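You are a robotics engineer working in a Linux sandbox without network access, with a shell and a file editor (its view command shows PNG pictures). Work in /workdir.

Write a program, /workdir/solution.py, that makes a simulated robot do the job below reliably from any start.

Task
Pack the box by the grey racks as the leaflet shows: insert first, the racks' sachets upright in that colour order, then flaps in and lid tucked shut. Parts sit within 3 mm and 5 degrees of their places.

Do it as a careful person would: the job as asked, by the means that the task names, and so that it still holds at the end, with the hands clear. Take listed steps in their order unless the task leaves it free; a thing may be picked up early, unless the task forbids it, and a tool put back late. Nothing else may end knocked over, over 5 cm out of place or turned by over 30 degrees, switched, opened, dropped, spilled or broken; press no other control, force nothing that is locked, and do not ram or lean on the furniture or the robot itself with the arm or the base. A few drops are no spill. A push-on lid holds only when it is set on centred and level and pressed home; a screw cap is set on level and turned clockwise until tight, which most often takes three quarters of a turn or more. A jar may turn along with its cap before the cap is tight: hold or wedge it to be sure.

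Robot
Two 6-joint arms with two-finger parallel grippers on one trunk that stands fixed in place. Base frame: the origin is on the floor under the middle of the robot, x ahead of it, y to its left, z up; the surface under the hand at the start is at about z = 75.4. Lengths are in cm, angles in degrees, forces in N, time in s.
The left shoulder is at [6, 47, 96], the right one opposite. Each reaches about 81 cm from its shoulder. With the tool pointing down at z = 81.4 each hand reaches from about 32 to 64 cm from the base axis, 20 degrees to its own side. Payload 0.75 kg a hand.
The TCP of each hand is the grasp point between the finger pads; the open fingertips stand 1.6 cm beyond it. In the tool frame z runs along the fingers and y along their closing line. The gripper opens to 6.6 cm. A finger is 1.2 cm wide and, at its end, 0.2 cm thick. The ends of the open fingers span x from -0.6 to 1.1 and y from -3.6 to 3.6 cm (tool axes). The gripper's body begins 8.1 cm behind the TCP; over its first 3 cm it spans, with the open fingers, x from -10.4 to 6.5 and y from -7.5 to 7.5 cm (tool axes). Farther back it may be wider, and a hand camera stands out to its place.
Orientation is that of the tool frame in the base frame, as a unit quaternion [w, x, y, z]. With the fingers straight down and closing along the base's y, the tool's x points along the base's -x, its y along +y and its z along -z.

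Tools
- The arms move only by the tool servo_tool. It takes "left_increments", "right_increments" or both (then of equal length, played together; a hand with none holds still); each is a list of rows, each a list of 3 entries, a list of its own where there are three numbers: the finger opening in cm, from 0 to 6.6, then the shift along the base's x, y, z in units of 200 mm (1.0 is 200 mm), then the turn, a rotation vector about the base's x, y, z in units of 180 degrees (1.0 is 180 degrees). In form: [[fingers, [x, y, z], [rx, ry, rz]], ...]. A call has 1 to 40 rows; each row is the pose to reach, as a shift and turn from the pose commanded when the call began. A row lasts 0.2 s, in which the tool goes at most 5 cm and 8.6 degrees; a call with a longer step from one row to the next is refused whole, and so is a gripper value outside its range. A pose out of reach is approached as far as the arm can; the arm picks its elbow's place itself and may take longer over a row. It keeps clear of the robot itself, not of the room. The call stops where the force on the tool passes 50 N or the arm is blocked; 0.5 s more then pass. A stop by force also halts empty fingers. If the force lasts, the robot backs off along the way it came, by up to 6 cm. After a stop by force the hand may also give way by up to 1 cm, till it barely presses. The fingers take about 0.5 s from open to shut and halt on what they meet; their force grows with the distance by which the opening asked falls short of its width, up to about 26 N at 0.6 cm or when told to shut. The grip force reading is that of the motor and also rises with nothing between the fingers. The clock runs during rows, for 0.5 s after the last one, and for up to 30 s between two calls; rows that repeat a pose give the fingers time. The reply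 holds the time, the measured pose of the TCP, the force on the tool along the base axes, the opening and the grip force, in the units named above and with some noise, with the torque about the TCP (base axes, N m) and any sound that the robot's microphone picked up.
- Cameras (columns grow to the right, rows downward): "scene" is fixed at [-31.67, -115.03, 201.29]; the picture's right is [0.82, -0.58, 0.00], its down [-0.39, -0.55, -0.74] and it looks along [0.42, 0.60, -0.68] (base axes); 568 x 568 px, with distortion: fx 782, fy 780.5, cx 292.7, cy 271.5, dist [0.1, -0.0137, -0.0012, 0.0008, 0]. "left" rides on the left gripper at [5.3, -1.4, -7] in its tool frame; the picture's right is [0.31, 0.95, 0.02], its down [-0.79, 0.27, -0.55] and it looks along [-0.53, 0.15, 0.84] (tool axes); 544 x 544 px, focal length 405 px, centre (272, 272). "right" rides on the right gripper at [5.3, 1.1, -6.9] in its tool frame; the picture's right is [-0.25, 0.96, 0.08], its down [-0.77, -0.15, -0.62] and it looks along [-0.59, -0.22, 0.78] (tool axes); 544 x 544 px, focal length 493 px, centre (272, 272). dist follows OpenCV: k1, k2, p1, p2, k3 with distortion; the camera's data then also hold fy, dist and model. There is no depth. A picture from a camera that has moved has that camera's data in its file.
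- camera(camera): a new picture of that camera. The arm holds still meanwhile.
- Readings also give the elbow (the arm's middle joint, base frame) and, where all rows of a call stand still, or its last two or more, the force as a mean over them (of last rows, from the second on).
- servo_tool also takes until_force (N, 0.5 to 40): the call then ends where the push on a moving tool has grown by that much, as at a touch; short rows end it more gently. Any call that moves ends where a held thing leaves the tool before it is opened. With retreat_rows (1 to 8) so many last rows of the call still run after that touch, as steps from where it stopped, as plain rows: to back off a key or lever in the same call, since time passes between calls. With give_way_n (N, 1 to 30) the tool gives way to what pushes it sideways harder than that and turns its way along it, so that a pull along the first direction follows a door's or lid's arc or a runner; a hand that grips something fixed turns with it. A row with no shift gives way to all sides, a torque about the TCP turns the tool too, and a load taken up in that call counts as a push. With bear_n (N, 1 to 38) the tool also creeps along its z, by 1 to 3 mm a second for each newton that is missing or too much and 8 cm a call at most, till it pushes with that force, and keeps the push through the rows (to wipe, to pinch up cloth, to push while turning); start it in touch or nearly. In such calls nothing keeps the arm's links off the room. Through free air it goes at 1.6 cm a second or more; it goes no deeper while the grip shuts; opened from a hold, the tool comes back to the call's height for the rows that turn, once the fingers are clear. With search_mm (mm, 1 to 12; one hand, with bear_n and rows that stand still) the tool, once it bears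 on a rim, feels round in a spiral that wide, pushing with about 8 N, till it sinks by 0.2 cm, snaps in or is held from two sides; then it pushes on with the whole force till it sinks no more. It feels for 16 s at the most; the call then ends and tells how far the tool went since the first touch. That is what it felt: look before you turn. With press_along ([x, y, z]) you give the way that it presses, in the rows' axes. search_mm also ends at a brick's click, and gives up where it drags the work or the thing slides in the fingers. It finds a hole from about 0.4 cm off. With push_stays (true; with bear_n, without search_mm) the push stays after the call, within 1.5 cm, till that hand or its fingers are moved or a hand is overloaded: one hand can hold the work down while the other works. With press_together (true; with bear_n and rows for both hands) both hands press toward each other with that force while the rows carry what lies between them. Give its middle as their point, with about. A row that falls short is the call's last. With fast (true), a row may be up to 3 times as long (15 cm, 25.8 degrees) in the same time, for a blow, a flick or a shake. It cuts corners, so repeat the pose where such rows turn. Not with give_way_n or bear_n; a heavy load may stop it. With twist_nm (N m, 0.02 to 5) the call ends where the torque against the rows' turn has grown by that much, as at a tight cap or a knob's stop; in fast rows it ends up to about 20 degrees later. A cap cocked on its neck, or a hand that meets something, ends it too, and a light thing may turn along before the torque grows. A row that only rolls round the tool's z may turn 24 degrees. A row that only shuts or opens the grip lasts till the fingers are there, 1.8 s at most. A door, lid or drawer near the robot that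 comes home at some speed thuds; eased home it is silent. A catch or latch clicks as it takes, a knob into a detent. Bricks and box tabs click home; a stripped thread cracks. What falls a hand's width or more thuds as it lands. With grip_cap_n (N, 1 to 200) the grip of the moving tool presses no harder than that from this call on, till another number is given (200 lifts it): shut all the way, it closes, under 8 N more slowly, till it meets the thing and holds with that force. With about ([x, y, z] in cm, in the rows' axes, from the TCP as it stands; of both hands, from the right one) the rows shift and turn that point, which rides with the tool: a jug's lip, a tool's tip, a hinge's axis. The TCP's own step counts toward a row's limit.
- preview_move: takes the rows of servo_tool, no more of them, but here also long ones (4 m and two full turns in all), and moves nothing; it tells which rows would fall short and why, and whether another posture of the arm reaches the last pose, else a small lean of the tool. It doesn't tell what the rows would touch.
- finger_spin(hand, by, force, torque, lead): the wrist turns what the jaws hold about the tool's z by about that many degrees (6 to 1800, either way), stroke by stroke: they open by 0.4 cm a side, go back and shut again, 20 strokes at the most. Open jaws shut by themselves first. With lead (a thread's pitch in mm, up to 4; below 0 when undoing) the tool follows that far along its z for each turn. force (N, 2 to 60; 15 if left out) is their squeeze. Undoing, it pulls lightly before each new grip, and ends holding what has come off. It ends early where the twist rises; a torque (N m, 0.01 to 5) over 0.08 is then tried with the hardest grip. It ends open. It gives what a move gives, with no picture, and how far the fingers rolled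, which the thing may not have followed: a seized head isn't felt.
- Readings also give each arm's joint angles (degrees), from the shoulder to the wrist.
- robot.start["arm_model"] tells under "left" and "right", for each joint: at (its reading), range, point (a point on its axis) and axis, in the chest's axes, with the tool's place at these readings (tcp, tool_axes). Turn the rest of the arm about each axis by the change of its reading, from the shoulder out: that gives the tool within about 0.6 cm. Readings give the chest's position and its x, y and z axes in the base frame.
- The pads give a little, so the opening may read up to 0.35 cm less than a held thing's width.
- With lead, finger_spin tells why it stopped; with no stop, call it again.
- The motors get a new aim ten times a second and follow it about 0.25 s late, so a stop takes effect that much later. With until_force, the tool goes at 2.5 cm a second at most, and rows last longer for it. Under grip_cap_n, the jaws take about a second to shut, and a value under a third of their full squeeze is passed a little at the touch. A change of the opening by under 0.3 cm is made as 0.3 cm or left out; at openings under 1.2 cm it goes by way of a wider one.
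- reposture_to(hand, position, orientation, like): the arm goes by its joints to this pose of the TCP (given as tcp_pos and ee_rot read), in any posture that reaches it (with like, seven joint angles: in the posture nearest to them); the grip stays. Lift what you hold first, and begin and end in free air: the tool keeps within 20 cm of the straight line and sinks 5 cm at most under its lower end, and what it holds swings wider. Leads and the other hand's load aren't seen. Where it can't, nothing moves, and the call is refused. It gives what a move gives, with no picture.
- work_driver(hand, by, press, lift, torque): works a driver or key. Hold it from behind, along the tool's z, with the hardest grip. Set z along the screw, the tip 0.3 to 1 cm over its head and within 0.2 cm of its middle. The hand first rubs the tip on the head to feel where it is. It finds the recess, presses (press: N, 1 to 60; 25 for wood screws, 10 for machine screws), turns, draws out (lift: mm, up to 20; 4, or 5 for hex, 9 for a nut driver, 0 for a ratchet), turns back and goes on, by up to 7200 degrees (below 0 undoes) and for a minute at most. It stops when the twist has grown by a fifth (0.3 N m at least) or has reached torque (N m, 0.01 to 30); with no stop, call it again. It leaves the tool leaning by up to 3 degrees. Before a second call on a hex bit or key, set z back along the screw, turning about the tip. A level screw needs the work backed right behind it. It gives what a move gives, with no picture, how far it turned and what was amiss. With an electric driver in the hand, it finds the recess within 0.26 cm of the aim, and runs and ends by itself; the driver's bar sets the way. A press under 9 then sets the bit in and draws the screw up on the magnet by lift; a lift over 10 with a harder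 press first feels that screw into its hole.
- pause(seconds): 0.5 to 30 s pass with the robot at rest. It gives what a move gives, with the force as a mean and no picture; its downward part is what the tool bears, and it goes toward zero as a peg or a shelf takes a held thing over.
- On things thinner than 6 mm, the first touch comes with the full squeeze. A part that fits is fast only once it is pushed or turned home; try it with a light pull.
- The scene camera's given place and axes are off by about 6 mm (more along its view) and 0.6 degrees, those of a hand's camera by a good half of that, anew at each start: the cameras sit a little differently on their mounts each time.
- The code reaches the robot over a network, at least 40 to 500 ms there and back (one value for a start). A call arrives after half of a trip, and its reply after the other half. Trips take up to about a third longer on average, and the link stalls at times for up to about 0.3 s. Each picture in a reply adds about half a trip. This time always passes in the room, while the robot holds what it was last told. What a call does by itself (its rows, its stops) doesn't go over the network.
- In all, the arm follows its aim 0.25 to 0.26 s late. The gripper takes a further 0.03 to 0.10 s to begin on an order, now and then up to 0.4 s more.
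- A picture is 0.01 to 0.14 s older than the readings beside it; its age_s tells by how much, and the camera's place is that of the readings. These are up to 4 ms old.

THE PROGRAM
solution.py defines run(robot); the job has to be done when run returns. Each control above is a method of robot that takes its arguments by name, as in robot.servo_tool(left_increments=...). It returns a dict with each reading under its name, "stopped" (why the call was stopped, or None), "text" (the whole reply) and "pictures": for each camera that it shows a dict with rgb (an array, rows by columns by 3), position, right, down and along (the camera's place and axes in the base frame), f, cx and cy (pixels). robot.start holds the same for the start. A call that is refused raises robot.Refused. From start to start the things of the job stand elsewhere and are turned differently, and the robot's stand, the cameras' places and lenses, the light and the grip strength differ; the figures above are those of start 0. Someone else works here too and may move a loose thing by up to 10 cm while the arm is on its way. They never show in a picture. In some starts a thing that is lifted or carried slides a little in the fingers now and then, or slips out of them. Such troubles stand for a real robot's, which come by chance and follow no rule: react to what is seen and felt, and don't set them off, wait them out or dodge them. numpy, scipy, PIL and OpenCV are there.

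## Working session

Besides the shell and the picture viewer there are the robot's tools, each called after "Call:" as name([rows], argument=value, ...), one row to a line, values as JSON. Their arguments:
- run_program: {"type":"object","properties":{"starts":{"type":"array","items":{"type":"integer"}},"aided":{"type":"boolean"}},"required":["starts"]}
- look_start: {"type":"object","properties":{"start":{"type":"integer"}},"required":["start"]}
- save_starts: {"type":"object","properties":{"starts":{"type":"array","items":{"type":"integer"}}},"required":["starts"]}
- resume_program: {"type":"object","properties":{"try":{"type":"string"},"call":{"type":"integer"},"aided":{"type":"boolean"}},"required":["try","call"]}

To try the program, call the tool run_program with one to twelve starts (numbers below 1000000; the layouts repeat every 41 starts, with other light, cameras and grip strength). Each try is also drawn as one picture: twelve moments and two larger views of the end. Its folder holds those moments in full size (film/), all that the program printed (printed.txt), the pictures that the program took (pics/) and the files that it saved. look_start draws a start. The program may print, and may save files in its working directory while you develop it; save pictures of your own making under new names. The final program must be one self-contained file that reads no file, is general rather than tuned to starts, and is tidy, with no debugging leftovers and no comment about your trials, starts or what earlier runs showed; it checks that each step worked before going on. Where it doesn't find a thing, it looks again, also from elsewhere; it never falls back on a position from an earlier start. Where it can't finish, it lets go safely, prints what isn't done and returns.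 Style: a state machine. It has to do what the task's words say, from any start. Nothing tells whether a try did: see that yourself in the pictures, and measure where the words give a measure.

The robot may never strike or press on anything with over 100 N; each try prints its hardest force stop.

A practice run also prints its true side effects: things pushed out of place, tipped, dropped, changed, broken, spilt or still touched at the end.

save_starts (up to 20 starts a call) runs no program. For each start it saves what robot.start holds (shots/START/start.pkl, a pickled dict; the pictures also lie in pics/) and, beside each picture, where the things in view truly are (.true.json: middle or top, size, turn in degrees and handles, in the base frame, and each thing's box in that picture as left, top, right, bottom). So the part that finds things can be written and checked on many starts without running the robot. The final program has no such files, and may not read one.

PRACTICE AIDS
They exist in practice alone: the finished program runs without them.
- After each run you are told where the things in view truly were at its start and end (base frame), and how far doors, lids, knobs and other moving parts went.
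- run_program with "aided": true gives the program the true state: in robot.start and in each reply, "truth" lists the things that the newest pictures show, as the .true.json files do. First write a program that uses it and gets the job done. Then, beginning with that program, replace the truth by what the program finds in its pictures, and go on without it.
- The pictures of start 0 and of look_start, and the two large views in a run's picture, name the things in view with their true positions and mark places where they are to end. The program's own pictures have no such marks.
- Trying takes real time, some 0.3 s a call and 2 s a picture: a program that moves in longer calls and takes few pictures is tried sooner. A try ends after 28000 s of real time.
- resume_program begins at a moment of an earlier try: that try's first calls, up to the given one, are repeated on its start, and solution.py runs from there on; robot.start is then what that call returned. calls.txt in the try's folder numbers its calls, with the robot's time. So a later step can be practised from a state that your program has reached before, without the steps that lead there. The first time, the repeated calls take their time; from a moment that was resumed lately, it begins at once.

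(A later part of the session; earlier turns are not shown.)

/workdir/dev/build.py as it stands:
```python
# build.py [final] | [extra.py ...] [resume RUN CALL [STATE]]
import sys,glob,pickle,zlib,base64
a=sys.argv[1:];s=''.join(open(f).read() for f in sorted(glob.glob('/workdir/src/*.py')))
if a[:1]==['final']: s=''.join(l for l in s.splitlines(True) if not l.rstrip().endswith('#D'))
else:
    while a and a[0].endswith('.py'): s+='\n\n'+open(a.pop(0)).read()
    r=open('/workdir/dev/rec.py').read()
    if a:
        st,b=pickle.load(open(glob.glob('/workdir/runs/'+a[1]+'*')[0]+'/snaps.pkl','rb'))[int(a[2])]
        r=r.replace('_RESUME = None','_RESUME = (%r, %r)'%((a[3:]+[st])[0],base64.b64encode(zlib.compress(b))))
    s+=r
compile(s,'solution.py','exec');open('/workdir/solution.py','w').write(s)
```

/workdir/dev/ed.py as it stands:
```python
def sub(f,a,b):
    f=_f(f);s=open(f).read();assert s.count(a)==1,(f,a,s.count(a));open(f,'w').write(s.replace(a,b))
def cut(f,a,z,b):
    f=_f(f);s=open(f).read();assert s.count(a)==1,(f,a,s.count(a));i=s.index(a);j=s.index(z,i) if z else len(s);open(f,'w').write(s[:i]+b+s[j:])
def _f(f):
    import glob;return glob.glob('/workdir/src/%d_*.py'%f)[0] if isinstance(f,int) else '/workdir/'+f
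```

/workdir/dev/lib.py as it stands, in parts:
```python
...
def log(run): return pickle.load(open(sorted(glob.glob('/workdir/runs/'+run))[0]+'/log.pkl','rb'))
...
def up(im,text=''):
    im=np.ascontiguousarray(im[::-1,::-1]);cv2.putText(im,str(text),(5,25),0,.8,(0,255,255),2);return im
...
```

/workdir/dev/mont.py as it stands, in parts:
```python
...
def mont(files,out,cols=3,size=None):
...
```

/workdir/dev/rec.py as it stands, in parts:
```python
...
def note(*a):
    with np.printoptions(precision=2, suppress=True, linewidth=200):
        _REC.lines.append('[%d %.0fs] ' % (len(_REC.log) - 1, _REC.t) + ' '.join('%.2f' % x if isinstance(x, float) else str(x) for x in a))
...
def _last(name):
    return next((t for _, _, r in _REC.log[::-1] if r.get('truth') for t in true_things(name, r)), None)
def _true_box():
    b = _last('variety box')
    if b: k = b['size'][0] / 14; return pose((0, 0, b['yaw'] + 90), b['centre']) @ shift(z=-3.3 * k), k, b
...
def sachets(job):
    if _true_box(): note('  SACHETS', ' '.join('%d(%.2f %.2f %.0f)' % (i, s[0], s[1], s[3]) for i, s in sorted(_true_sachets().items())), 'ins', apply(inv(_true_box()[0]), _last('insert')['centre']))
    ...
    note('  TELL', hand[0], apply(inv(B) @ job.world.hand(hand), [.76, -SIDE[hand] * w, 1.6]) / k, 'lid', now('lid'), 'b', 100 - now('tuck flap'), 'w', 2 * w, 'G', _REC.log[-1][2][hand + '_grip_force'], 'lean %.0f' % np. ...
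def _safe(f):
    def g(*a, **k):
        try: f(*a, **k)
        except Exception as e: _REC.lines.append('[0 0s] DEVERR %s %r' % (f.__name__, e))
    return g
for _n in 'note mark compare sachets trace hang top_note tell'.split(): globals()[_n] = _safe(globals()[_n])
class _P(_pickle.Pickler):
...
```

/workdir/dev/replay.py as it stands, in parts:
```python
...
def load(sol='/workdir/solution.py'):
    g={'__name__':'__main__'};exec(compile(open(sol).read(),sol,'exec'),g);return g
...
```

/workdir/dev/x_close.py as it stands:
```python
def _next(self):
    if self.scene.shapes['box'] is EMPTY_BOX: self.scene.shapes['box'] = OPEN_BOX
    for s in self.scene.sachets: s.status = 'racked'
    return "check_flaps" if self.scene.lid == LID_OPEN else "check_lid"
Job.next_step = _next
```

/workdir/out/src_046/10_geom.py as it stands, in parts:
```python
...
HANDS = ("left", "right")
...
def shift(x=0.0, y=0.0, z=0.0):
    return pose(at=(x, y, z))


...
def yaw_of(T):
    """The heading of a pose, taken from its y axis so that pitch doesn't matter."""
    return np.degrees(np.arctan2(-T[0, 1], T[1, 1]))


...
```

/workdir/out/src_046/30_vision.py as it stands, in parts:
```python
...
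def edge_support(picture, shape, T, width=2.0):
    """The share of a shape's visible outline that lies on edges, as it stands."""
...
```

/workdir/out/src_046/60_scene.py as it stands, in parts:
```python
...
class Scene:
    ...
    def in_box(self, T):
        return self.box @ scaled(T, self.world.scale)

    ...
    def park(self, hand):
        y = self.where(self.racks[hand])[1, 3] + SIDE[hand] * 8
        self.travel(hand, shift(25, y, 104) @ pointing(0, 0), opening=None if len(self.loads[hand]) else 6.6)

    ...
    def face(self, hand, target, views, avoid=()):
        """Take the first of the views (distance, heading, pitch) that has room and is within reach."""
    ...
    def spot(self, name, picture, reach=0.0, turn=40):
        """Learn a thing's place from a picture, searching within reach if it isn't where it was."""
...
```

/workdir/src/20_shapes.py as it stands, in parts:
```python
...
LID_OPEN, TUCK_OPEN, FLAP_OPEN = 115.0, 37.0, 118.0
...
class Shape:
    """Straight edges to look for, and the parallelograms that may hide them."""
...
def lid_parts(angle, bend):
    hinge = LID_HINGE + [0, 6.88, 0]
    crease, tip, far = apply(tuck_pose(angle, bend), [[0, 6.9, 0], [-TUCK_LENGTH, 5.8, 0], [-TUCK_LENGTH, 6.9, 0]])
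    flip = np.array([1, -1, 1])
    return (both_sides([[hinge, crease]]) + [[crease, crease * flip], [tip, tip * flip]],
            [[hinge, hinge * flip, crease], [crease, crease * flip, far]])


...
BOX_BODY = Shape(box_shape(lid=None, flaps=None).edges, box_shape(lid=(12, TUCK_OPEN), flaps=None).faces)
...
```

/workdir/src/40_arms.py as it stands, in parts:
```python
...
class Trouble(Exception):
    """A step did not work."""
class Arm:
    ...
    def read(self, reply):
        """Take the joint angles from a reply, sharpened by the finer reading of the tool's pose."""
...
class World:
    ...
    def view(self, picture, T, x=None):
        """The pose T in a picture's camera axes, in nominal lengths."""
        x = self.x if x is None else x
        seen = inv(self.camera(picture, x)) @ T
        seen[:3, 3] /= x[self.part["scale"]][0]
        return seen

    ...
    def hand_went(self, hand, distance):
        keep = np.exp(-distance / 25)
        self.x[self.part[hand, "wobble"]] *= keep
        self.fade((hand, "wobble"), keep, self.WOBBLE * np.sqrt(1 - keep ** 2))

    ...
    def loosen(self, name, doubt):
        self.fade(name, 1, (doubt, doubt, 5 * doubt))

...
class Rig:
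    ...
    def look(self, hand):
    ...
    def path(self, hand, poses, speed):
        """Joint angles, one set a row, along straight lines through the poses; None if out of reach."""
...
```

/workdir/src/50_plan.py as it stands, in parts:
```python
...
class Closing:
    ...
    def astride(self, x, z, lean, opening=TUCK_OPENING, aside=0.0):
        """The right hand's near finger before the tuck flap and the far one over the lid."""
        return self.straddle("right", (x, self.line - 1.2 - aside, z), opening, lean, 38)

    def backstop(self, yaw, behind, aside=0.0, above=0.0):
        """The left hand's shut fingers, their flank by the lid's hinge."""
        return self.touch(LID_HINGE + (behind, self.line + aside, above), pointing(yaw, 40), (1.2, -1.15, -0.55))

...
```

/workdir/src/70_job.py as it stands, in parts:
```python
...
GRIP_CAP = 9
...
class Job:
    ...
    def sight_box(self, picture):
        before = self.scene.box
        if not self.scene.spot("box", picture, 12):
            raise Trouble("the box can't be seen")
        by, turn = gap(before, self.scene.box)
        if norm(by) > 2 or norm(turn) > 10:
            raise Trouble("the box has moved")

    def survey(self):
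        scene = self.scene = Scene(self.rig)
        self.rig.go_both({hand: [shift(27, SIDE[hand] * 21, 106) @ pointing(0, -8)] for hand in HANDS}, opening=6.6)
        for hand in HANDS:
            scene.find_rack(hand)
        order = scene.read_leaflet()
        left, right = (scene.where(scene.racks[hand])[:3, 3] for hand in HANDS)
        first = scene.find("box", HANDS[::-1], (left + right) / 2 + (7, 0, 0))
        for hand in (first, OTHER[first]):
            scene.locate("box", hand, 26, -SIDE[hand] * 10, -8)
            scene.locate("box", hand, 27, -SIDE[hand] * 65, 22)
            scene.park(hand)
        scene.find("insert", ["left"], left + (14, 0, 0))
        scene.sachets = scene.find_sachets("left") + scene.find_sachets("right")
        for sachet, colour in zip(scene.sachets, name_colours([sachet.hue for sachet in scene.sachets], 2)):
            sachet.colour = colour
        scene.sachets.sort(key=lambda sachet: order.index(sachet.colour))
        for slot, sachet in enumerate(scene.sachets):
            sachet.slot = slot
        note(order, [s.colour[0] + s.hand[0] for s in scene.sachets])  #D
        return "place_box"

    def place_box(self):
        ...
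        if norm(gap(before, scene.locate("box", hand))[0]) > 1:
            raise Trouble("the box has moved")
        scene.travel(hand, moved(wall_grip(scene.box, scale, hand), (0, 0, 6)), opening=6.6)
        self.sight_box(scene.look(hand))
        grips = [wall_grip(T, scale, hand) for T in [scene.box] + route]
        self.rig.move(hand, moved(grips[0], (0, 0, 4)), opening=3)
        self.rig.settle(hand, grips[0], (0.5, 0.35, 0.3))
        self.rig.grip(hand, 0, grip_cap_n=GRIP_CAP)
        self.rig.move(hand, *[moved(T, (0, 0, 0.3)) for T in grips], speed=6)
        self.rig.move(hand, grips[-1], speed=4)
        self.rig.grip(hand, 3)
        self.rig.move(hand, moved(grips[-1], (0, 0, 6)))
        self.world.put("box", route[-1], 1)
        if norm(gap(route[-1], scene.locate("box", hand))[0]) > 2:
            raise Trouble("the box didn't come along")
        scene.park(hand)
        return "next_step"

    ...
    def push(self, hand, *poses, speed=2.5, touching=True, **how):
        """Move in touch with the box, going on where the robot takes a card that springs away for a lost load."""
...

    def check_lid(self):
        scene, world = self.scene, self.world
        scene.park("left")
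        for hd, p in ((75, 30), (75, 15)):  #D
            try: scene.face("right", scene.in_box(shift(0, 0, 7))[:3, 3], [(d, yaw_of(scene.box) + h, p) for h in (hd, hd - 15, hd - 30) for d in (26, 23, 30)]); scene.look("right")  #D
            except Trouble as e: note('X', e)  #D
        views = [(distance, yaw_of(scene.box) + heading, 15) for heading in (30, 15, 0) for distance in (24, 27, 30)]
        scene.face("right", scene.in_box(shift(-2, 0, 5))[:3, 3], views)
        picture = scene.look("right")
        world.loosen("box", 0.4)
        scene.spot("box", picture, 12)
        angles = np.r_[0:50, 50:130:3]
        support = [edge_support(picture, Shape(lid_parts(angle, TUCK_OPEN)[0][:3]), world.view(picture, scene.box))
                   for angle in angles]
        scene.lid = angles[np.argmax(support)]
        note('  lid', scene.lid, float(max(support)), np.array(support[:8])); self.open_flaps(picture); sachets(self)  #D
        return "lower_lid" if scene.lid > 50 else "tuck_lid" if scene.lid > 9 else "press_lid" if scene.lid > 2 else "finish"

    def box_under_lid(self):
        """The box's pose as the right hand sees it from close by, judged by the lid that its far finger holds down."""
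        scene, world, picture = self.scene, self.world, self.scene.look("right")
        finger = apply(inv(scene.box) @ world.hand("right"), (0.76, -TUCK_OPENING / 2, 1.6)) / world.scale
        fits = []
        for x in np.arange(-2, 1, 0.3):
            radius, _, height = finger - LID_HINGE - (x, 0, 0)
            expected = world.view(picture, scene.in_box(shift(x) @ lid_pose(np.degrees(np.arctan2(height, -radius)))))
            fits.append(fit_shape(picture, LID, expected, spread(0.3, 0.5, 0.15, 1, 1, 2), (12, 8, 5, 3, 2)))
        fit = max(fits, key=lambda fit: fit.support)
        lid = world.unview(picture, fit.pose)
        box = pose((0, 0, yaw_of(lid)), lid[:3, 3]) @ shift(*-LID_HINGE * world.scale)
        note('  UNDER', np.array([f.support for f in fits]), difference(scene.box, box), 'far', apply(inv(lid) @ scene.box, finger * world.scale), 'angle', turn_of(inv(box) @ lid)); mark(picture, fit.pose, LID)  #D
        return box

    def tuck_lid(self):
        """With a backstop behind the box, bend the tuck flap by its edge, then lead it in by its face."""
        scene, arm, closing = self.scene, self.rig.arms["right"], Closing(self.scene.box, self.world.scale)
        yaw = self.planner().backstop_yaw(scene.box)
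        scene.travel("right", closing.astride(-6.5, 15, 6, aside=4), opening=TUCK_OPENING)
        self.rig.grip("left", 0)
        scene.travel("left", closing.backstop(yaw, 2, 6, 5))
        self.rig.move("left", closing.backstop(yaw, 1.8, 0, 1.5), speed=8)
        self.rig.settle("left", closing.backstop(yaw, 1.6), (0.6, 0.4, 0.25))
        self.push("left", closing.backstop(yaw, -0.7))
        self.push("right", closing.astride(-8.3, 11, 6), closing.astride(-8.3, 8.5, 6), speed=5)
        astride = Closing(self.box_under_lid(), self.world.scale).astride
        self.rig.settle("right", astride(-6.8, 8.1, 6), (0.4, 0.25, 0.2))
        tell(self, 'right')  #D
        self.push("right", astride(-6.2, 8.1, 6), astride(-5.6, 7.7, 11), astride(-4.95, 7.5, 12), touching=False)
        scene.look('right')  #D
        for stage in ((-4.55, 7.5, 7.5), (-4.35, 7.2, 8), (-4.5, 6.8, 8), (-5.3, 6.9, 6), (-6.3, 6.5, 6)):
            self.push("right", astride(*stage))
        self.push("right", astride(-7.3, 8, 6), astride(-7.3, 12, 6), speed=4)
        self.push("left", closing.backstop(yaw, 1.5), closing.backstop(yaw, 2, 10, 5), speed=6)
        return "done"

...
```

```bash
cd /workdir && cat dev/lib.py dev/replay.py dev/show.py; for s in 41 49 75 80; do grep -E "== check_lid|  lid |X " runs/048_start$s/notes.txt | cut -c1-120 | head -6; done; sed -n 1,135p src/60_scene.py
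```

```text
import glob,pickle,sys
sys.path.insert(0,'/workdir/dev')
for _f in sorted(glob.glob('/workdir/src/*.py')): exec(compile(open(_f).read(),_f,'exec'))
from truth import truth
from mont import mont
np.set_printoptions(precision=2,suppress=True,linewidth=200)
def start(s): return pickle.load(open(f'/workdir/shots/{s}/start.pkl','rb'))
def log(run): return pickle.load(open(sorted(glob.glob('/workdir/runs/'+run))[0]+'/log.pkl','rb'))
class _Fake:
    def __init__(s,L): s.start=L[0][2];s.Refused=RuntimeError
    def camera(s,camera): return s.reply
def survey(s):
    """rig, {(hand,tag):picture}, truth"""
    L=log(f'011_start{s}');f=_Fake(L);rig=Rig(f);P={}
    for n,k,r in L[1:]:
        if n=='servo_tool':
            for a in rig.arms.values(): a.read(r)
        elif 'tag' in r: f.reply=r;P[k['camera'],r['tag']]=rig.look(k['camera'])
    al=[t for _,_,r in L for t in r.get('truth',[])]
    get=lambda n:sorted({tuple(np.round(np.array(t['centre'])/2)):t for t in al[::-1] if t['name'].endswith(n)}.values(),key=lambda t:-t['centre'][1])
    b=get('variety box')[0];k=b['size'][0]/14;z=b['foot_top_z'][0]
    ps=lambda t,p=180:pose((0,0,wrap(t['yaw']+90,p)),t['centre'][:2]+[z])
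    T={'k':k,'z':z,'box':ps(b,360),'insert':ps(get('insert')[0]),'left rack':ps(get('rack')[0]),'right rack':ps(get('rack')[-1]),'sachets':get('sachet'),'leaflet':(get('leaflet')+[None])[0]}
    return rig,P,T
SURVEYED=[0,3,4,12,14,15,26,28,29,36]
def bgr(p): return np.ascontiguousarray(p.rgb.clip(0,255).astype(np.uint8)[...,::-1])
def draw(p,shape=None,T=None,im=None,col=(0,255,0),z=1):
    if im is None: im=cv2.resize(bgr(p),None,fx=z,fy=z,interpolation=cv2.INTER_CUBIC)
    z=im.shape[0]/544
    if shape is not None:
        for u in p.outline(shape,T)[1]: cv2.circle(im,tuple(np.rint(((u+.5)*z-.5)*8).astype(int).tolist()),8,col,-1,cv2.LINE_AA,3)
    return im
def up(im,text=''):
    im=np.ascontiguousarray(im[::-1,::-1]);cv2.putText(im,str(text),(5,25),0,.8,(0,255,255),2);return im
NAME={'orange':'orange','lemon':'yellow','apple':'green','berry':'red','grape':'purple'}
_c=[[x,0,z] for x,z in((-SACHET_X,0),(SACHET_X,0),(SACHET_X,-5.9),(-SACHET_X,-5.9))];SACH=Shape([[_c[i],_c[(i+1)%4]] for i in range(4)],step=.3)
import pickle,glob,numpy as np
class Fake:
    replay=True;Refused=RuntimeError
    def __init__(s,L): s.start=L[0][2];s.it=iter(L[1:])
    def __getattr__(s,name):
        def call(**k):
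            n,_,r=next(s.it);assert n==name,(n,name);return r
        return call
def load(sol='/workdir/solution.py'):
    g={'__name__':'__main__'};exec(compile(open(sol).read(),sol,'exec'),g);return g
def play(g,run):
    L=pickle.load(open(sorted(glob.glob('/workdir/runs/'+run))[0]+'/log.pkl','rb'));g['run'](Fake(L));return L
# show.py run cols size call... : hand pictures of the given calls, turned upright
import sys,pickle,glob,cv2,numpy as np
sys.path.insert(0,'/workdir/dev')
from mont import mont
d=sorted(glob.glob('/workdir/runs/'+sys.argv[1]+'*'))[0]
L=pickle.load(open(d+'/log.pkl','rb'));ims=[]
for c in sys.argv[4:]:
    c=int(c)
    while not L[c][2].get('pictures'): c+=1
    for n,p in L[c][2]['pictures'].items():
        im=np.ascontiguousarray(np.asarray(p['rgb'],np.uint8)[...,::-1])
        for j,m in enumerate(L[c][2].get('marks',[])):
            for u in m: cv2.circle(im,tuple(np.rint(u*8).astype(int).tolist()),7,[(0,255,0),(255,255,0),(255,0,255)][j%3],-1,cv2.LINE_AA,3)
        if n!='scene': im=np.ascontiguousarray(im[::-1,::-1])
        cv2.putText(im,f'{c} {n}',(5,25),0,0.8,(0,255,255),2);ims.append(im)
mont(ims,'/workdir/out/m.png',int(sys.argv[2]),int(sys.argv[3]))
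[77 193s] == check_lid
[84 208s]   lid 26 0.71 [0.39 0.35 0.33 0.36 0.36 0.4  0.42 0.44]
[109 265s] == check_lid
[116 281s]   lid 41 0.69 [0.44 0.39 0.36 0.37 0.36 0.36 0.38 0.42]
[139 337s] == check_lid
[146 351s]   lid 33 0.72 [0.44 0.38 0.37 0.35 0.36 0.41 0.4  0.36]
[79 163s] == check_lid
[86 176s]   lid 27 0.69 [0.44 0.4  0.31 0.32 0.34 0.36 0.34 0.36]
[110 222s] == check_lid
[117 235s]   lid 37 0.67 [0.3  0.32 0.3  0.29 0.29 0.28 0.28 0.3 ]
[140 279s] == check_lid
[147 293s]   lid 35 0.70 [0.47 0.48 0.39 0.28 0.29 0.33 0.3  0.28]
[77 170s] == check_lid
[84 183s]   lid 30 0.70 [0.41 0.48 0.48 0.39 0.35 0.36 0.36 0.38]
[107 234s] == check_lid
[114 249s]   lid 68 0.74 [0.44 0.42 0.43 0.4  0.38 0.34 0.3  0.28]
[129 300s] == check_lid
[136 314s]   lid 25 0.62 [0.44 0.47 0.48 0.48 0.49 0.51 0.47 0.42]
[83 191s] == check_lid
[90 203s]   lid 20 0.68 [0.38 0.38 0.39 0.4  0.39 0.5  0.53 0.47]
[111 255s] == check_lid
[118 269s]   lid 22 0.73 [0.56 0.59 0.49 0.39 0.37 0.35 0.36 0.37]
[140 321s] == check_lid
[147 335s]   lid 24 0.67 [0.5  0.38 0.39 0.4  0.42 0.38 0.36 0.31]


# ---------------------------------------------------------------- the scene

@dataclass
class Sighting:
    """A pose as a camera saw it, so that it gains from all that is learnt of the arm later."""
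    hand: str
    joints: np.ndarray
    seen: np.ndarray


@dataclass(eq=False)
class Sachet:
    hand: str
    hue: float
    sighting: Sighting
    rack_slot: int
    colour: str = None
    slot: int = None
    status: str = "racked"        # then "held" and "packed", or "lost"
    offset: tuple = (0.0, 0.0)    # of its top edge from where it belongs, along and across the slot
    retaken: int = 0


OCTAHEDRON = 1.25 * np.vstack([np.eye(3), -np.eye(3)])


class Scene:
    """Knows where everything is, looks at it and takes the hands safely past it."""

    def __init__(self, rig):
        self.rig, self.world = rig, rig.world
        self.racks, self.sachets, self.known = {}, [], set()
        self.leaflet = self.insert_in_box = None
        self.loads = {hand: np.zeros((0, 4)) for hand in HANDS}
        self.shapes = {"box": EMPTY_BOX, "insert": INSERT}
        self.lid = LID_OPEN

    @property
    def box(self):
        return self.world.thing("box")

    def in_box(self, T):
        return self.box @ scaled(T, self.world.scale)

    def where(self, sighting, height=0.0):
        """A sighting as an upright pose at this nominal height."""
        T = self.world.unview(sighting, sighting.seen)
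        return pose((0, 0, yaw_of(T)), (*T[:2, 3], self.world.table + height * self.world.scale))

    def top_of(self, sachet):
        return self.where(sachet.sighting, RACK_FLOOR + SACHET_HEIGHT)

    def leaflet_foot(self):
        """The leaflet's pose and its own scale, which follows from its standing on the table."""
        eye, T = self.world.camera(self.leaflet)[:3, 3], self.world.unview(self.leaflet, self.leaflet.seen)
        stretch = (eye[2] - self.world.table) / (eye[2] - T[2, 3])
        return pose((0, 0, yaw_of(T)), eye + stretch * (T[:3, 3] - eye)), stretch * self.world.scale

    # -- what is in the way

    def leaflet_block(self):
        foot, scale = self.leaflet_foot()
        return block(foot @ rot_y(LEAFLET_LEAN), (0, -LEAFLET_Y * scale, 0), (4, LEAFLET_Y * scale, LEAFLET_TOP * scale))

    def part_blocks(self, headroom=0.0):
        """The racks and the parts that stand outside the box."""
        blocks = [block(self.where(rack), (-4, -7.8, 0), (4, 7.8, 3)) for rack in self.racks.values()]
        blocks += [block(self.top_of(sachet), (-4.7, -0.3, -6), (4.7, 0.3, headroom))
                   for sachet in self.sachets if sachet.status == "racked"]
        if "insert" in self.known:
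            blocks.append(block(self.world.thing("insert"), (-5, -6.8, 0), (5, 6.8, 2.8 + headroom)))
        return blocks

    def obstacles(self, hand):
        other, scale = OTHER[hand], self.world.scale
        blocks = self.part_blocks() + [block(shift(z=self.world.table), (0, -90, -9), (90, 90, 0))]
        blocks += [block(shift(*ball[:3]), (0, 0, 0), (0, 0, 0), ball[3] + 1)
                   for ball in placed(self.world.hand(other), self.balls(other))]
        if self.leaflet:
            blocks.append(self.leaflet_block())
        if "box" in self.known:
            blocks += [block(self.box, scale * np.array([-5.3, -8.2, 0]), scale * np.array([5.3, 8.2, 8.8])),
                       lid_block(self.box, scale, self.lid)]
        else:
            blocks.append(block(shift(z=self.world.table), (28, -20, 0), (70, 25, 18)))
        return blocks

    def balls(self, hand):
        return np.vstack([hand_balls(self.rig.arms[hand].width), self.loads[hand]])

    def travel(self, hand, goal, *then, **how):
        """Take a hand to the goal by the clearest of several ways, then straight through further poses."""
        here, arm, balls, blocks = self.world.hand(hand), self.rig.arms[hand], self.balls(hand), self.obstacles(hand)
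        pitch = -np.degrees(np.arcsin((here[2, 0] + goal[2, 0]) / 2))
        yaw = np.mean([wrap(yaw_of(T) + 50 * SIDE[hand]) for T in (here, goal)]) - 50 * SIDE[hand]
        middle = shift(*(here[:3, 3] + goal[:3, 3]) / 2) @ pointing(yaw, pitch)
        routes = [[middle, goal]]
        for rise, back in itertools.product((0, 4, 9, 15), (0, 6, 12)):
            top = max(here[2, 3], goal[2, 3]) + rise
            routes.append([moved(T, (x, 0, top - T[2, 3])) for T, x in ((here, 0), (middle, -back), (goal, 0))] + [goal])

        def cost(route):
            way = along([here] + route)
            room = clearance(np.array([placed(T, balls) for T in way]), blocks)
            return lack(room, 1.6).sum() + 0.03 * len(way) + 10 * lack(min(map(arm.slack_in_reach, way)), 0.7)

        for route in sorted(routes, key=cost)[:4]:
            if self.rig.path(hand, route, 16) is not None:
                if cost(route) > 3: note('  TIGHT travel', hand, float(cost(route)))  #D
                return self.rig.move(hand, *route, *then, **how)
        raise Trouble(f"the {hand} hand finds no way")

    def park(self, hand):
        y = self.where(self.racks[hand])[1, 3] + SIDE[hand] * 8
        self.travel(hand, shift(25, y, 104) @ pointing(0, 0), opening=None if len(self.loads[hand]) else 6.6)

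    # -- looking

    def aimed(self, hand, target, distance, heading, pitch):
        """The tool pose whose camera sees the target between the fingertips, along this heading."""
        eye = self.rig.arms[hand].mount[:3, 3]
        ray = unit([0.9, 0, 1.6] - eye)
        x, y, _ = apply(pointing(0, pitch), ray)
        turn = pointing(heading - np.degrees(np.arctan2(y, x)), pitch)
        return shift(*target - apply(turn, eye + distance * ray)) @ turn

    def face(self, hand, target, views, avoid=()):
        """Take the first of the views (distance, heading, pitch) that has room and is within reach."""
        blocks, arm = self.obstacles(hand) + list(avoid), self.rig.arms[hand]
        poses = [self.aimed(hand, target, *view) for view in views]
        costs = [lack(clearance(placed(T, hand_balls(6.6)), blocks), 2) + lack(arm.slack_in_reach(T), 2) + 0.02 * i
                 for i, T in enumerate(poses)]
        if min(costs) > 2.5:
```

```bash
cd /workdir && sed -n 135,293p src/60_scene.py; sed -n 56,100p src/20_shapes.py; grep -n -A22 "^def edge_support" src/30_vision.py; for r in runs/048*; do grep -l "press_lid\|finish" $r/notes.txt; done; python3 - <<'E'
import sys;sys.path.insert(0,'dev')
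from lib import *
ims=[]
for s,c in((41,77),(75,107),(80,77)):
    L=log(f'048_start{s}')
    for i in range(c,c+8):
        if L[i][0]=='camera': ims.append(up(np.asarray(L[i][2]['pictures']['right']['rgb'],np.uint8)[...,::-1],f'{s}:{i}'))
mont(ims,'out/m.png',3,400)
E
```

```text
        if min(costs) > 2.5:
            raise Trouble(f"the {hand} hand has no room for a view")
        self.travel(hand, poses[np.argmin(costs)], opening=6.6)

    def look(self, hand):
        return self.past_other_hand(self.rig.look(hand))

    def past_other_hand(self, picture):
        other = OTHER[picture.hand]
        balls = placed(inv(self.world.camera(picture)) @ self.world.hand(other), hand_balls(self.rig.arms[other].width))
        return picture.without(*(ball[:3] + ball[3] * OCTAHEDRON for ball in balls if ball[2] > 2 * ball[3]))

    def spot(self, name, picture, reach=0.0, turn=40):
        """Learn a thing's place from a picture, searching within reach if it isn't where it was."""
        world, shape = self.world, self.shapes[name]
        if name == "box" and name in self.known and world.measure(name, picture, shape, 0.74 if reach else 0.6):
            return True
        if not reach:
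            return False
        fit, quality = search_shape(picture, shape, world.view(picture, world.thing(name)),
                                    (reach, reach, 0, 0, 0, turn), PAST_INSERT if name == "insert" else None)
        note('  search', name, float(quality))  #D
        if quality < 0.66:
            return False
        if name not in self.known or not world.measure(name, picture, shape, fit.support - 0.06, (3, 2, 1.2), fit.pose):
            world.put(name, world.unview(picture, fit.pose), 3)
            return name not in self.known or bool(world.measure(name, picture, shape, 0.66, (3, 2, 1.2), fit.pose))
        return True

    def locate(self, name, hand, distance=27, heading=0, pitch=-5):
        """Look at the box or the insert until it is where it was expected, in the middle of the picture."""
        height, misses = 7 if name == "box" else 1.5, 0
        for _ in range(6):
            before = self.world.thing(name)
            aside = [(0, 0), (0, 0), (0, 8), (0, -8), (-8, 0), (8, 0)][misses]
            views = itertools.product(distance + 7 * bool(misses) + np.array([0, 4, -3, 8]),
                                      heading - SIDE[hand] * np.array([0, 25, 50]), pitch + np.array([0, 10, 20, 30]))
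            self.face(hand, before[:3, 3] + (*aside, height), views)
            if not self.spot(name, self.look(hand), 12):
                misses += 1
            elif norm(gap(before, self.world.thing(name))[0]) < 2.5 and not misses:
                return self.world.thing(name)
            else:
                misses = 0
        raise Trouble(f"the {name} can't be seen")

    def find_rack(self, hand, slots=range(5)):
        """Look for a rack from the front, where its slots can be counted; they hold sachets in these slots."""
        spots = [(x, SIDE[hand] * y) for x, y in ((39, 21), (39, 31), (39, 10), (47, 21), (32, 21), (46, 32), (46, 10))]
        if hand in self.racks:
            spots.insert(0, self.where(self.racks[hand])[:2, 3])
        for x, y in spots:
            self.travel(hand, shift(x - 12, y, 106) @ pointing(0, -8), opening=6.6)
            picture = self.look(hand)
            below = self.world.view(picture, shift(x, y, self.world.table))
            seen, quality = search_rack(picture, below, (15, 12, 0, 0, 0, 45), slots)
            note('  rack', hand, float(quality))  #D
            if quality > 0.7:
                self.racks[hand] = Sighting(hand, picture.joints, seen)
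                return
        raise Trouble(f"the {hand} rack can't be found")

    def find(self, name, hands, guess):
        """Search for the box or the insert round a guess until two pictures agree."""
        world, turn = self.world, 180 if name == "box" else 90
        for aside, hand in itertools.product(((0, 0), (-6, 0), (6, 0), (0, 8), (0, -8)), hands):
            world.put(name, shift(*guess + (*aside, 0)), 3)
            self.park(OTHER[hand])
            for distance in (36, 30, 33):
                before = world.thing(name)
                views = itertools.product((distance, distance + 5), (0, -SIDE[hand] * 30), (-5, 8, 20))
                self.face(hand, before[:3, 3] + (0, 0, 5 if name == "box" else 1), views)
                if not self.spot(name, self.look(hand), 12, turn):
                    break
                by, turned = gap(before, world.thing(name))
                if distance != 36 and norm(by) < 2 and abs(wrap(turned[2], 2 * turn)) < 8:
                    self.known.add(name)
                    return hand
        raise Trouble(f"the {name} can't be found")

    def rack_views(self, hand, slots=range(5)):
        """The sachets that one view of a rack after the other shows, at a slant so that their faces are seen."""
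        for heading, pitch in ((55, 5), (70, 12), (40, 15)):
            rack = self.where(self.racks[hand])
            views = itertools.product((29, 33), yaw_of(rack) + SIDE[hand] * heading * np.array([-1, -0.7, 1]), [pitch])
            self.face(hand, rack[:3, 3] + (0, 0, 4), views)
            picture, found = self.look(hand), []
            seen, quality = search_rack(picture, self.world.view(picture, rack), (1.8, 1.2, 0, 0, 0, 5), slots)
            note('  rack', hand, float(quality), difference(self.world.view(picture, rack), seen))  #D
            if quality < 0.5:
                continue
            self.racks[hand] = Sighting(hand, picture.joints, seen)
            for slot, out in enumerate((0.5, 0, 0, 0, -0.5)):
                seat, spans = seen @ rack_seat(slot) @ shift(y=out), (2.7, 1.1 + abs(out), 0, 0, 0, 8)
                T, quality = max((search_sachet(picture, hue, seat, spans) for hue in HUES.values()), key=lambda m: m[1])
                hue, _ = hue_at(picture, apply(T, SACHET_BORDER))
                note('  sachet', hand, slot, float(quality), float(hue)); mark(picture, T)  #D
                if quality > 0.25:
                    found.append(Sachet(hand, hue, Sighting(hand, picture.joints, T), slot))
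            yield found

    def find_sachets(self, hand):
        for found in self.rack_views(hand):
            if len(found) == 5:
                return found
        raise Trouble(f"the {hand} rack doesn't show five sachets")

    def find_in_rack(self, wanted):
        """Look over a rack anew, in case it or its sachets have moved. Tells whether the wanted sachet is in it."""
        others = [s for s in self.sachets if s.hand == wanted.hand and s.status == "racked" and s is not wanted]
        slots = [sachet.rack_slot for sachet in others + [wanted]]
        self.find_rack(wanted.hand, slots)
        for found in self.rack_views(wanted.hand, slots):
            for sachet in others + [wanted]:
                alike = [seen for seen in found if abs(wrap(seen.hue - sachet.hue)) < 0.6 * hue_tolerance(sachet.hue)[0]]
                if alike:
                    seen = min(alike, key=lambda seen: abs(seen.rack_slot - sachet.rack_slot))
                    found.remove(seen)
                    sachet.sighting, sachet.rack_slot = seen.sighting, seen.rack_slot
            if alike:
                return True
        return False

    def view_leaflet(self, foot, point, heading, pitch):
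        views = [(distance, heading, pitch) for distance in (38, 34, 42)]
        self.face("right", apply(foot, on_leaflet(point * [0.8, 1] - [0, 5])), views)
        return self.look("right")

    def read_leaflet(self):
        """The colour order, from the icons in the corners of the leaflet's steps 3 to 7."""
        icons = np.array([[(1 - step % 4) * LEAFLET_CELL + 1.15, LEAFLET_ROWS[step // 4] - 1] for step in range(2, 7)])
        window, world = lattice(np.arange(-0.9, 1, 0.07), np.arange(-0.9, 1, 0.07), 0)[:, :2], self.world
        guess = shift(*self.where(self.racks["right"])[:3, 3] + (10, -10, 0))
        for aside, heading, pitch in ((0, 0, 35), (5, -10, 40), (-5, 10, 30), (0, -20, 35), (10, 0, 42), (-10, 0, 28)):
            picture, hues = self.view_leaflet(guess @ shift(y=aside), icons.mean(0), heading, pitch), {}
            fit, quality = search_shape(picture, LEAFLET, world.view(picture, guess), (7, 12, 3, 0, 0, 12), PAST_LEAFLET)
            note('  leaflet', float(quality)); mark(picture, fit.pose, LEAFLET)  #D
            if quality < 0.62:
                continue
            self.leaflet = Sighting("right", picture.joints, fit.pose)
            for looks_left in (3, 2, 1, 0):
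                for i, icon in enumerate(icons):
                    points = apply(fit.pose, on_leaflet(icon + window))
                    if fit.support > 0.62 and picture.shows(picture.project(points)).all():
                        hues.setdefault(i, icon_hue(picture, points))
                hidden = [icon for i, icon in enumerate(icons) if i not in hues]
                if not hidden or not looks_left:
                    break
                picture = self.view_leaflet(self.leaflet_foot()[0], hidden[0], heading, pitch)
                expected = world.view(picture, world.unview(self.leaflet, self.leaflet.seen))
                fit, _ = search_shape(picture, LEAFLET, expected, (0, 3, 3, 0, 0, 0), tries=3)
                note('  leaflet again', float(fit.support)); mark(picture, fit.pose, LEAFLET)  #D
            if not hidden:
                hues = [hues[i] for i in range(5)]
                order = name_colours(hues, 1)
                note('  icons', np.array(hues))  #D
                if all(abs(wrap(hue - HUES[name])) < 0.7 * hue_tolerance(hue)[0] for hue, name in zip(hues, order)):
                    return order
        raise Trouble("the leaflet can't be read")


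def flap_parts(side, angle):
    y = side * (BOX_Y - FLAP_LENGTH * np.cos(np.radians(angle)))
    z = BOX_Z + FLAP_LENGTH * np.sin(np.radians(angle))
    a, b, c, d = [-4.32, side * BOX_Y, 6.55], [-3.85, y, z], [4.52, y, z], [4.92, side * BOX_Y, 6.55]
    return [[a, b], [b, c], [c, d]], [[a, d, [a[0], y, z]]]


def lid_parts(angle, bend):
    hinge = LID_HINGE + [0, 6.88, 0]
    crease, tip, far = apply(tuck_pose(angle, bend), [[0, 6.9, 0], [-TUCK_LENGTH, 5.8, 0], [-TUCK_LENGTH, 6.9, 0]])
    flip = np.array([1, -1, 1])
    return (both_sides([[hinge, crease]]) + [[crease, crease * flip], [tip, tip * flip]],
            [[hinge, hinge * flip, crease], [crease, crease * flip, far]])


BOX_WALLS = [np.multiply(wall, [BOX_X * side, BOX_Y * side, BOX_Z]) for side in (1, -1)
             for wall in ([[1, -1, 0], [1, 1, 0], [1, -1, 1]], [[-1, 1, 0], [1, 1, 0], [-1, 1, 1]])]


def box_shape(empty=False, lid=(LID_OPEN, TUCK_OPEN), flaps=(FLAP_OPEN, FLAP_OPEN)):
    """The box; a lid or flaps given as None are left out."""
    x, y, z = BOX_X, BOX_Y, BOX_Z
    edges = [[[-5.12, -y, z], [-5.12, y, z]], [[x, -y, 6.7], [x, y, 6.7]], [[-x, -y, 0], [-x, y, 0]]]
    edges += both_sides([[[-x, y, 6.55], [x, y, 6.55]], [[-x, y, 0], [-5.12, y, z]], [[x, y, 0], [x, y, z]],
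                         [[-x, y + 0.08, 0.05], [x, y + 0.08, 0.05]]])
    faces = list(BOX_WALLS)
    if empty:
        edges += [[[x, -y, 0.1], [x, y, 0.1]]] + both_sides([[[-x, y - 0.08, 0.15], [x, y - 0.08, 0.15]]])
    parts = [flap_parts(side, angle) for side, angle in zip((1, -1), flaps or ())]
    for more_edges, more_faces in parts + ([lid_parts(*lid)] if lid else []):
        edges += more_edges
        faces += more_faces
    return Shape(edges, faces)


def insert_shape(in_box=False):
    edges, faces = [], []
    for y, s in itertools.product(RIB_PITCH * np.arange(-5, 6), (1, -1)):
        top, flank, x = y + s * 0.11, y + s * 0.275, RIB_X
        edges += [[[-x, top, RIB_TOP], [x, top, RIB_TOP]], [[-x, flank, RIB_FLANK], [x, flank, RIB_FLANK]]]
        edges += [[[end, flank, 0.3], [end, flank, RIB_FLANK]] for end in (x, -x)]
        faces += [[[-x - 0.02, flank, 0], [x + 0.02, flank, 0], [-x - 0.02, flank, RIB_FLANK]],
                  [[-x, flank, RIB_FLANK], [x, flank, RIB_FLANK], [-x, top, RIB_TOP]]]
226:def edge_support(picture, shape, T, width=2.0):
227-    """The share of a shape's visible outline that lies on edges, as it stands."""
228-    _, uv, normal = picture.outline(shape, T)
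229-    if len(uv) < 8:
230-        return 0.0
231-    offset, weight = picture.edges_near(uv, normal, int(3 * width), 6)
232-    total = (weight * np.exp(-0.5 * (offset / width) ** 2)).max(1)
233-    return np.mean(total / (total + 0.5))
234-
235-
236-def patch_score(picture, probes):
237-    """A score for scan: the weighted means of images at sets of points."""
238-    def score(T, offsets):
239-        total = 0
240-        for image, points, weight in probes:
241-            uv = picture.project(apply(T, points) + offsets)
242-            total = total + weight * (picture.at(image, uv) * picture.shows(uv)).mean(1)
243-        return total
244-    return score
245-
246-
247-def search_rack(picture, T, spans, slots=range(5)):
248-    """A rack: coloured sachets in these slots between dark blocks, on a light table."""
runs/048_start75/notes.txt
```

View /workdir/out/m.png

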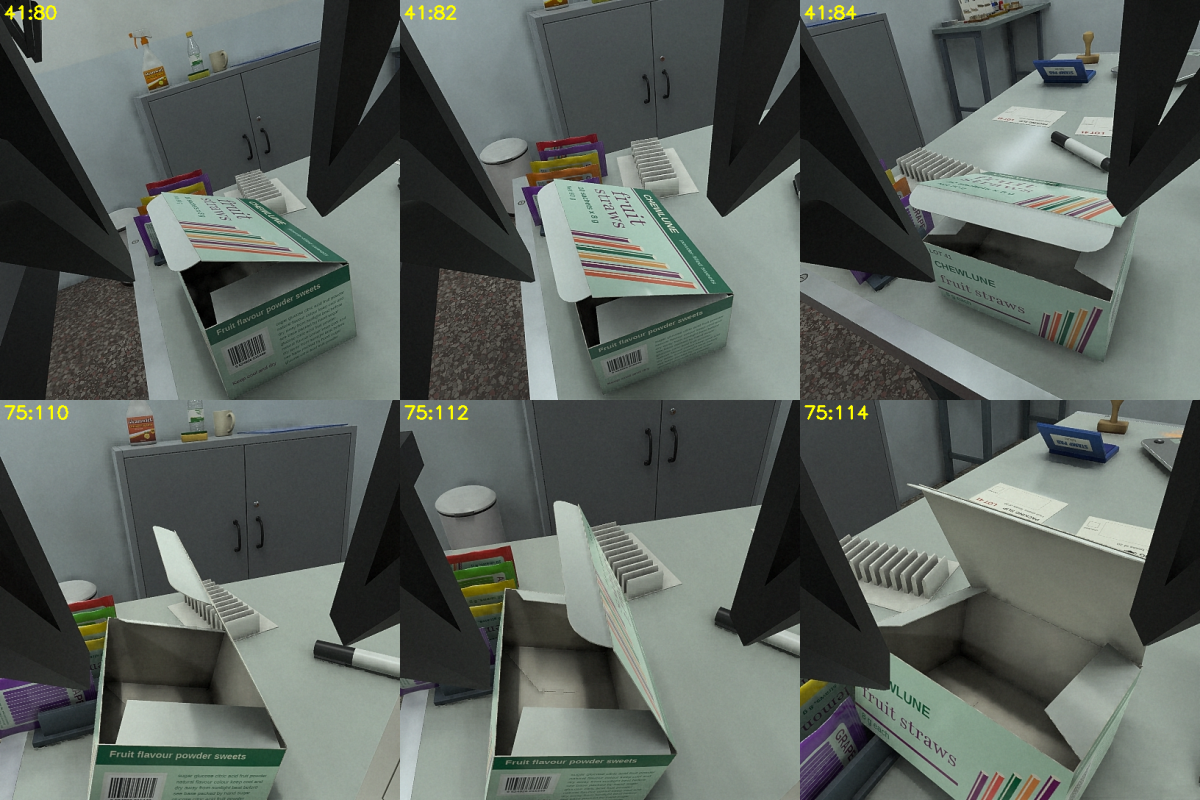

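```bash
cd /workdir && cat > dev/snap.py <<'E'
import sys,io,pickle,glob,numpy as np
sys.path.insert(0,'/workdir/dev')
from replay import load
np.set_printoptions(precision=2,suppress=True,linewidth=200)
class F:
    Refused=RuntimeError
    def __init__(s,L): s.start=L[0][2]
    def camera(s,camera): return s.reply
def states(g,run,name):
    """yield (call, job, iterator of (call, picture, reply)) for each visit of a state"""
    d=sorted(glob.glob('/workdir/runs/'+run))[0];L=pickle.load(open(d+'/log.pkl','rb'));S=pickle.load(open(d+'/snaps.pkl','rb'));ks=sorted(S)
    for c,e in zip(ks,ks[1:]+[len(L)-1]):
        if S[c][0]!=name: continue
        f=F(L);g['_REC']=g['_Rec'](f);job=g['_U'](io.BytesIO(S[c][1])).load()
        def pics():
            for i in range(c+1,e+1):
                n,k,r=L[i]
                if n=='servo_tool' and 'refused' not in r:
                    for h,a in job.rig.arms.items():
                        b=a.joints;a.read(r);job.world.hand_went(h,np.abs(a.joints-b).max())
                elif n=='camera': f.reply=r;yield i,job.scene.look(k['camera']),r
        yield c,job,pics()
E
cat > dev/an20.py <<'E'
from snap import *
g=load();globals().update({k:v for k,v in g.items() if not k.startswith('__')})
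for s in (41,45,46,49,53,74,75,80):
  for c,job,pics in states(g,f'048_start{s}','check_lid'):
    sc,w=job.scene,job.world;w.loosen('box',0.4);out=[]
    for i,p,r in pics:
        ok=sc.spot('box',p,12);B=w.view(p,sc.box)
        A=np.r_[0:50,50:130:3];su=np.array([edge_support(p,Shape(lid_parts(a,TUCK_OPEN)[0][:3]),B) for a in A]);a=A[su.argmax()]
        tip=max(edge_support(p,Shape(lid_parts(a,b)[0][3:]),B) for b in range(30,46,3))
        out.append('%d %.2f|%d %.2f %.2f t%.2f'%(ok,edge_support(p,BOX_BODY,B),a,su.max(),su[abs(A-a)>6].max(),tip))
    print(s,c,'L',g['_last']('lid')['now'],'b%.0f'%(100-g['_last']('tuck flap')['now']),'   '.join(out))
E
cd dev && python3 an20.py
```

```text
41 77 L 25.8 b40 1 0.76|25 0.74 0.62 t0.79   1 0.72|25 0.75 0.58 t0.79   1 0.69|26 0.71 0.65 t0.79
41 109 L 46.9 b39 1 0.65|48 0.64 0.53 t0.12   1 0.63|46 0.65 0.64 t0.70   1 0.66|46 0.69 0.62 t0.78
41 139 L 32.7 b38 1 0.75|32 0.72 0.54 t0.79   1 0.71|32 0.74 0.58 t0.79   1 0.67|33 0.72 0.55 t0.79
41 169 L 32.3 b38 1 0.76|32 0.75 0.54 t0.80   1 0.72|32 0.75 0.59 t0.79   1 0.67|32 0.71 0.57 t0.79
45 81 L 32.1 b40 1 0.73|32 0.74 0.57 t0.78   1 0.73|32 0.75 0.65 t0.78   1 0.68|33 0.73 0.54 t0.80
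45 111 L 33.0 b40 1 0.72|33 0.75 0.57 t0.79   1 0.75|33 0.74 0.65 t0.79   1 0.66|33 0.73 0.58 t0.79
45 146 L 32.8 b41 1 0.71|33 0.74 0.58 t0.79   1 0.74|33 0.74 0.65 t0.80   1 0.66|33 0.72 0.54 t0.80
45 173 L 47.7 b35 1 0.72|48 0.76 0.61 t0.77   1 0.72|48 0.73 0.64 t0.80   1 0.69|44 0.73 0.58 t0.38
46 83 L 30.1 b39 1 0.71|30 0.73 0.59 t0.76   1 0.71|30 0.74 0.63 t0.76   1 0.66|31 0.73 0.61 t0.80
46 114 L 35.2 b36 1 0.72|35 0.74 0.52 t0.75   1 0.73|35 0.75 0.68 t0.75   1 0.66|36 0.70 0.66 t0.79
46 144 L 36.5 b41 1 0.73|36 0.72 0.52 t0.75   1 0.71|36 0.75 0.65 t0.76   1 0.65|37 0.72 0.57 t0.79
46 171 L 30.1 b38 1 0.70|30 0.73 0.57 t0.77   1 0.73|30 0.73 0.69 t0.77   1 0.67|31 0.72 0.56 t0.80
49 79 L 26.7 b36 1 0.67|29 0.63 0.57 t0.75   1 0.71|30 0.59 0.54 t0.67   1 0.69|27 0.66 0.60 t0.76
49 110 L 38.6 b39 1 0.73|38 0.68 0.48 t0.77   1 0.76|39 0.69 0.52 t0.78   1 0.70|39 0.67 0.50 t0.79
49 140 L 34.5 b37 1 0.76|34 0.70 0.46 t0.79   1 0.79|34 0.71 0.55 t0.79   1 0.70|35 0.70 0.53 t0.79
49 170 L 30.3 b39 1 0.75|30 0.72 0.43 t0.80   1 0.78|30 0.72 0.51 t0.79   1 0.70|31 0.65 0.53 t0.76
53 110 L 30.0 b34 1 0.79|30 0.71 0.49 t0.80   1 0.75|30 0.74 0.66 t0.79   1 0.67|31 0.70 0.60 t0.79
53 137 L 35.7 b37 1 0.78|35 0.69 0.50 t0.69   1 0.72|36 0.72 0.57 t0.79   1 0.63|36 0.72 0.54 t0.78
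53 168 L 30.0 b37 1 0.63|39 0.62 0.53 t0.01   1 0.68|53 0.58 0.56 t0.42   1 0.63|29 0.68 0.57 t0.78
74 83 L 27.5 b39 1 0.75|27 0.73 0.56 t0.77   1 0.72|27 0.75 0.65 t0.76   1 0.70|27 0.71 0.55 t0.77
74 113 L 32.7 b39 1 0.72|32 0.72 0.56 t0.78   1 0.75|32 0.74 0.61 t0.79   1 0.67|33 0.73 0.55 t0.79
74 142 L 27.5 b37 1 0.69|27 0.74 0.63 t0.79   1 0.72|27 0.74 0.64 t0.78   1 0.66|27 0.70 0.54 t0.79
74 165 L 27.5 b38 1 0.66|27 0.74 0.62 t0.79   1 0.70|27 0.75 0.68 t0.78   1 0.68|27 0.70 0.58 t0.79
75 77 L 29.9 b38 1 0.77|30 0.74 0.54 t0.78   1 0.76|29 0.72 0.56 t0.79   1 0.71|30 0.69 0.52 t0.78
75 107 L 51.7 b42 1 0.55|4 0.55 0.42 t0.60   0 0.45|12 0.48 0.43 t0.55   1 0.69|68 0.73 0.54 t0.77
75 129 L 26.4 b42 0 0.51|95 0.52 0.41 t0.41   1 0.63|89 0.61 0.57 t0.37   1 0.72|89 0.25 0.24 t0.00
75 160 L 7.0 b95 1 0.67|11 0.64 0.61 t0.48   1 0.66|12 0.62 0.53 t0.39   1 0.70|8 0.70 0.60 t0.42
75 170 L -0.0 b90 1 0.78|0 0.77 0.43 t0.45   1 0.77|0 0.77 0.53 t0.47   1 0.70|0 0.71 0.50 t0.50
80 83 L 20.7 b39 1 0.67|21 0.71 0.63 t0.76   1 0.71|20 0.72 0.63 t0.77   1 0.69|21 0.73 0.61 t0.79
80 111 L 20.9 b37 1 0.62|24 0.70 0.64 t0.72   1 0.64|24 0.63 0.61 t0.63   1 0.68|22 0.70 0.61 t0.80
80 140 L 23.3 b38 1 0.60|22 0.61 0.47 t0.74   1 0.63|25 0.68 0.65 t0.79   1 0.67|24 0.67 0.52 t0.79
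80 170 L 20.6 b37 1 0.63|19 0.70 0.54 t0.79   1 0.64|20 0.70 0.62 t0.80   1 0.72|21 0.65 0.55 t0.79
```

```bash
cd /workdir && python3 - <<'E'
exec(open('dev/ed.py').read())
sub(70,'for hand in HANDS}, opening=6.6)\n        for hand in HANDS:\n            scene.find_rack','for hand in HANDS},\n                         opening=6.6, grip_cap_n=GRIP_CAP)\n        for hand in HANDS:\n            scene.find_rack')
cut(70,'    def check_lid(self):','    def box_under_lid','''    def sight_lid(self, heading, pitch):
        """The lid's angle as seen from one side, and how well the picture bears out a tuck flap that sticks out."""
        scene = self.scene
        views = [(distance, yaw_of(scene.box) + heading - less, pitch) for less in (0, 15, 30) for distance in (26, 23, 30)]
        scene.face("right", scene.in_box(shift(-1, 0, 7))[:3, 3], views)
        picture = scene.look("right")
        self.world.loosen("box", 0.4)
        self.sight_box(picture)
        box, angles = self.world.view(picture, scene.box), np.r_[0:50, 50:130:2]
        support, angle = max((edge_support(picture, Shape(lid_parts(a, TUCK_OPEN)[0][:3]), box), a) for a in angles)
        out = max(edge_support(picture, Shape(lid_parts(angle, bend)[0][3:]), box) for bend in range(30, 46, 3))
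        note('  lid', angle, float(support), 'out', float(out)); truly(self)  #D
        if support < 0.58:
            raise Trouble("the lid can't be made out")
        return angle, out

    def check_lid(self):
        self.scene.park("left")
        angles, out = np.transpose([self.sight_lid(30, 15), self.sight_lid(75, 30)])
        if np.ptp(angles) > 5:
            raise Trouble("two views of the lid disagree")
        lid = self.scene.lid = angles.mean()
        sachets(self)  #D
        if lid > 12 or out.mean() > 0.66:
            return "lower_lid" if lid > 50 else "tuck_lid"
        return "press_lid" if lid > 2 else "finish"

''')
cut(70,'        self.push("right", astride(-6.2, 8.1, 6), astride(-5.6','        self.push("left", closing.backstop(yaw, 1.5), closing','''        self.push("right", astride(-6.2, 8.1, 6), astride(-5.6, 7.7, 11), astride(-4.8, 7.5, 12), touching=False)
        scene.look('right')  #D
        for stage in ((-4.35, 7.7, 8), (-4.15, 7.3, 8), (-4.3, 6.9, 8), (-5.3, 7.1, 4), (-5.8, 7.0, 3)):
            self.push("right", astride(*stage))
        self.push("right", astride(-6.5, 7.5, 6), astride(-8.3, 8, 6), astride(-8.3, 13, 6), speed=4)
''')
sub(70,'speed=6)\n        return "done"\n\n    def press_lid','speed=6)\n        return "check_lid"\n\n    def press_lid')
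sub('dev/rec.py','def _safe(f):','''def truly(job):
    if _true_box(): note('  TRUE lid', _last('lid')['now'], 'b', 100 - _last('tuck flap')['now'])
def _safe(f):''')
sub('dev/rec.py',"top_note tell'","top_note tell truly'")
E
python3 dev/build.py dev/x_close.py
```

```text
(no output)
```

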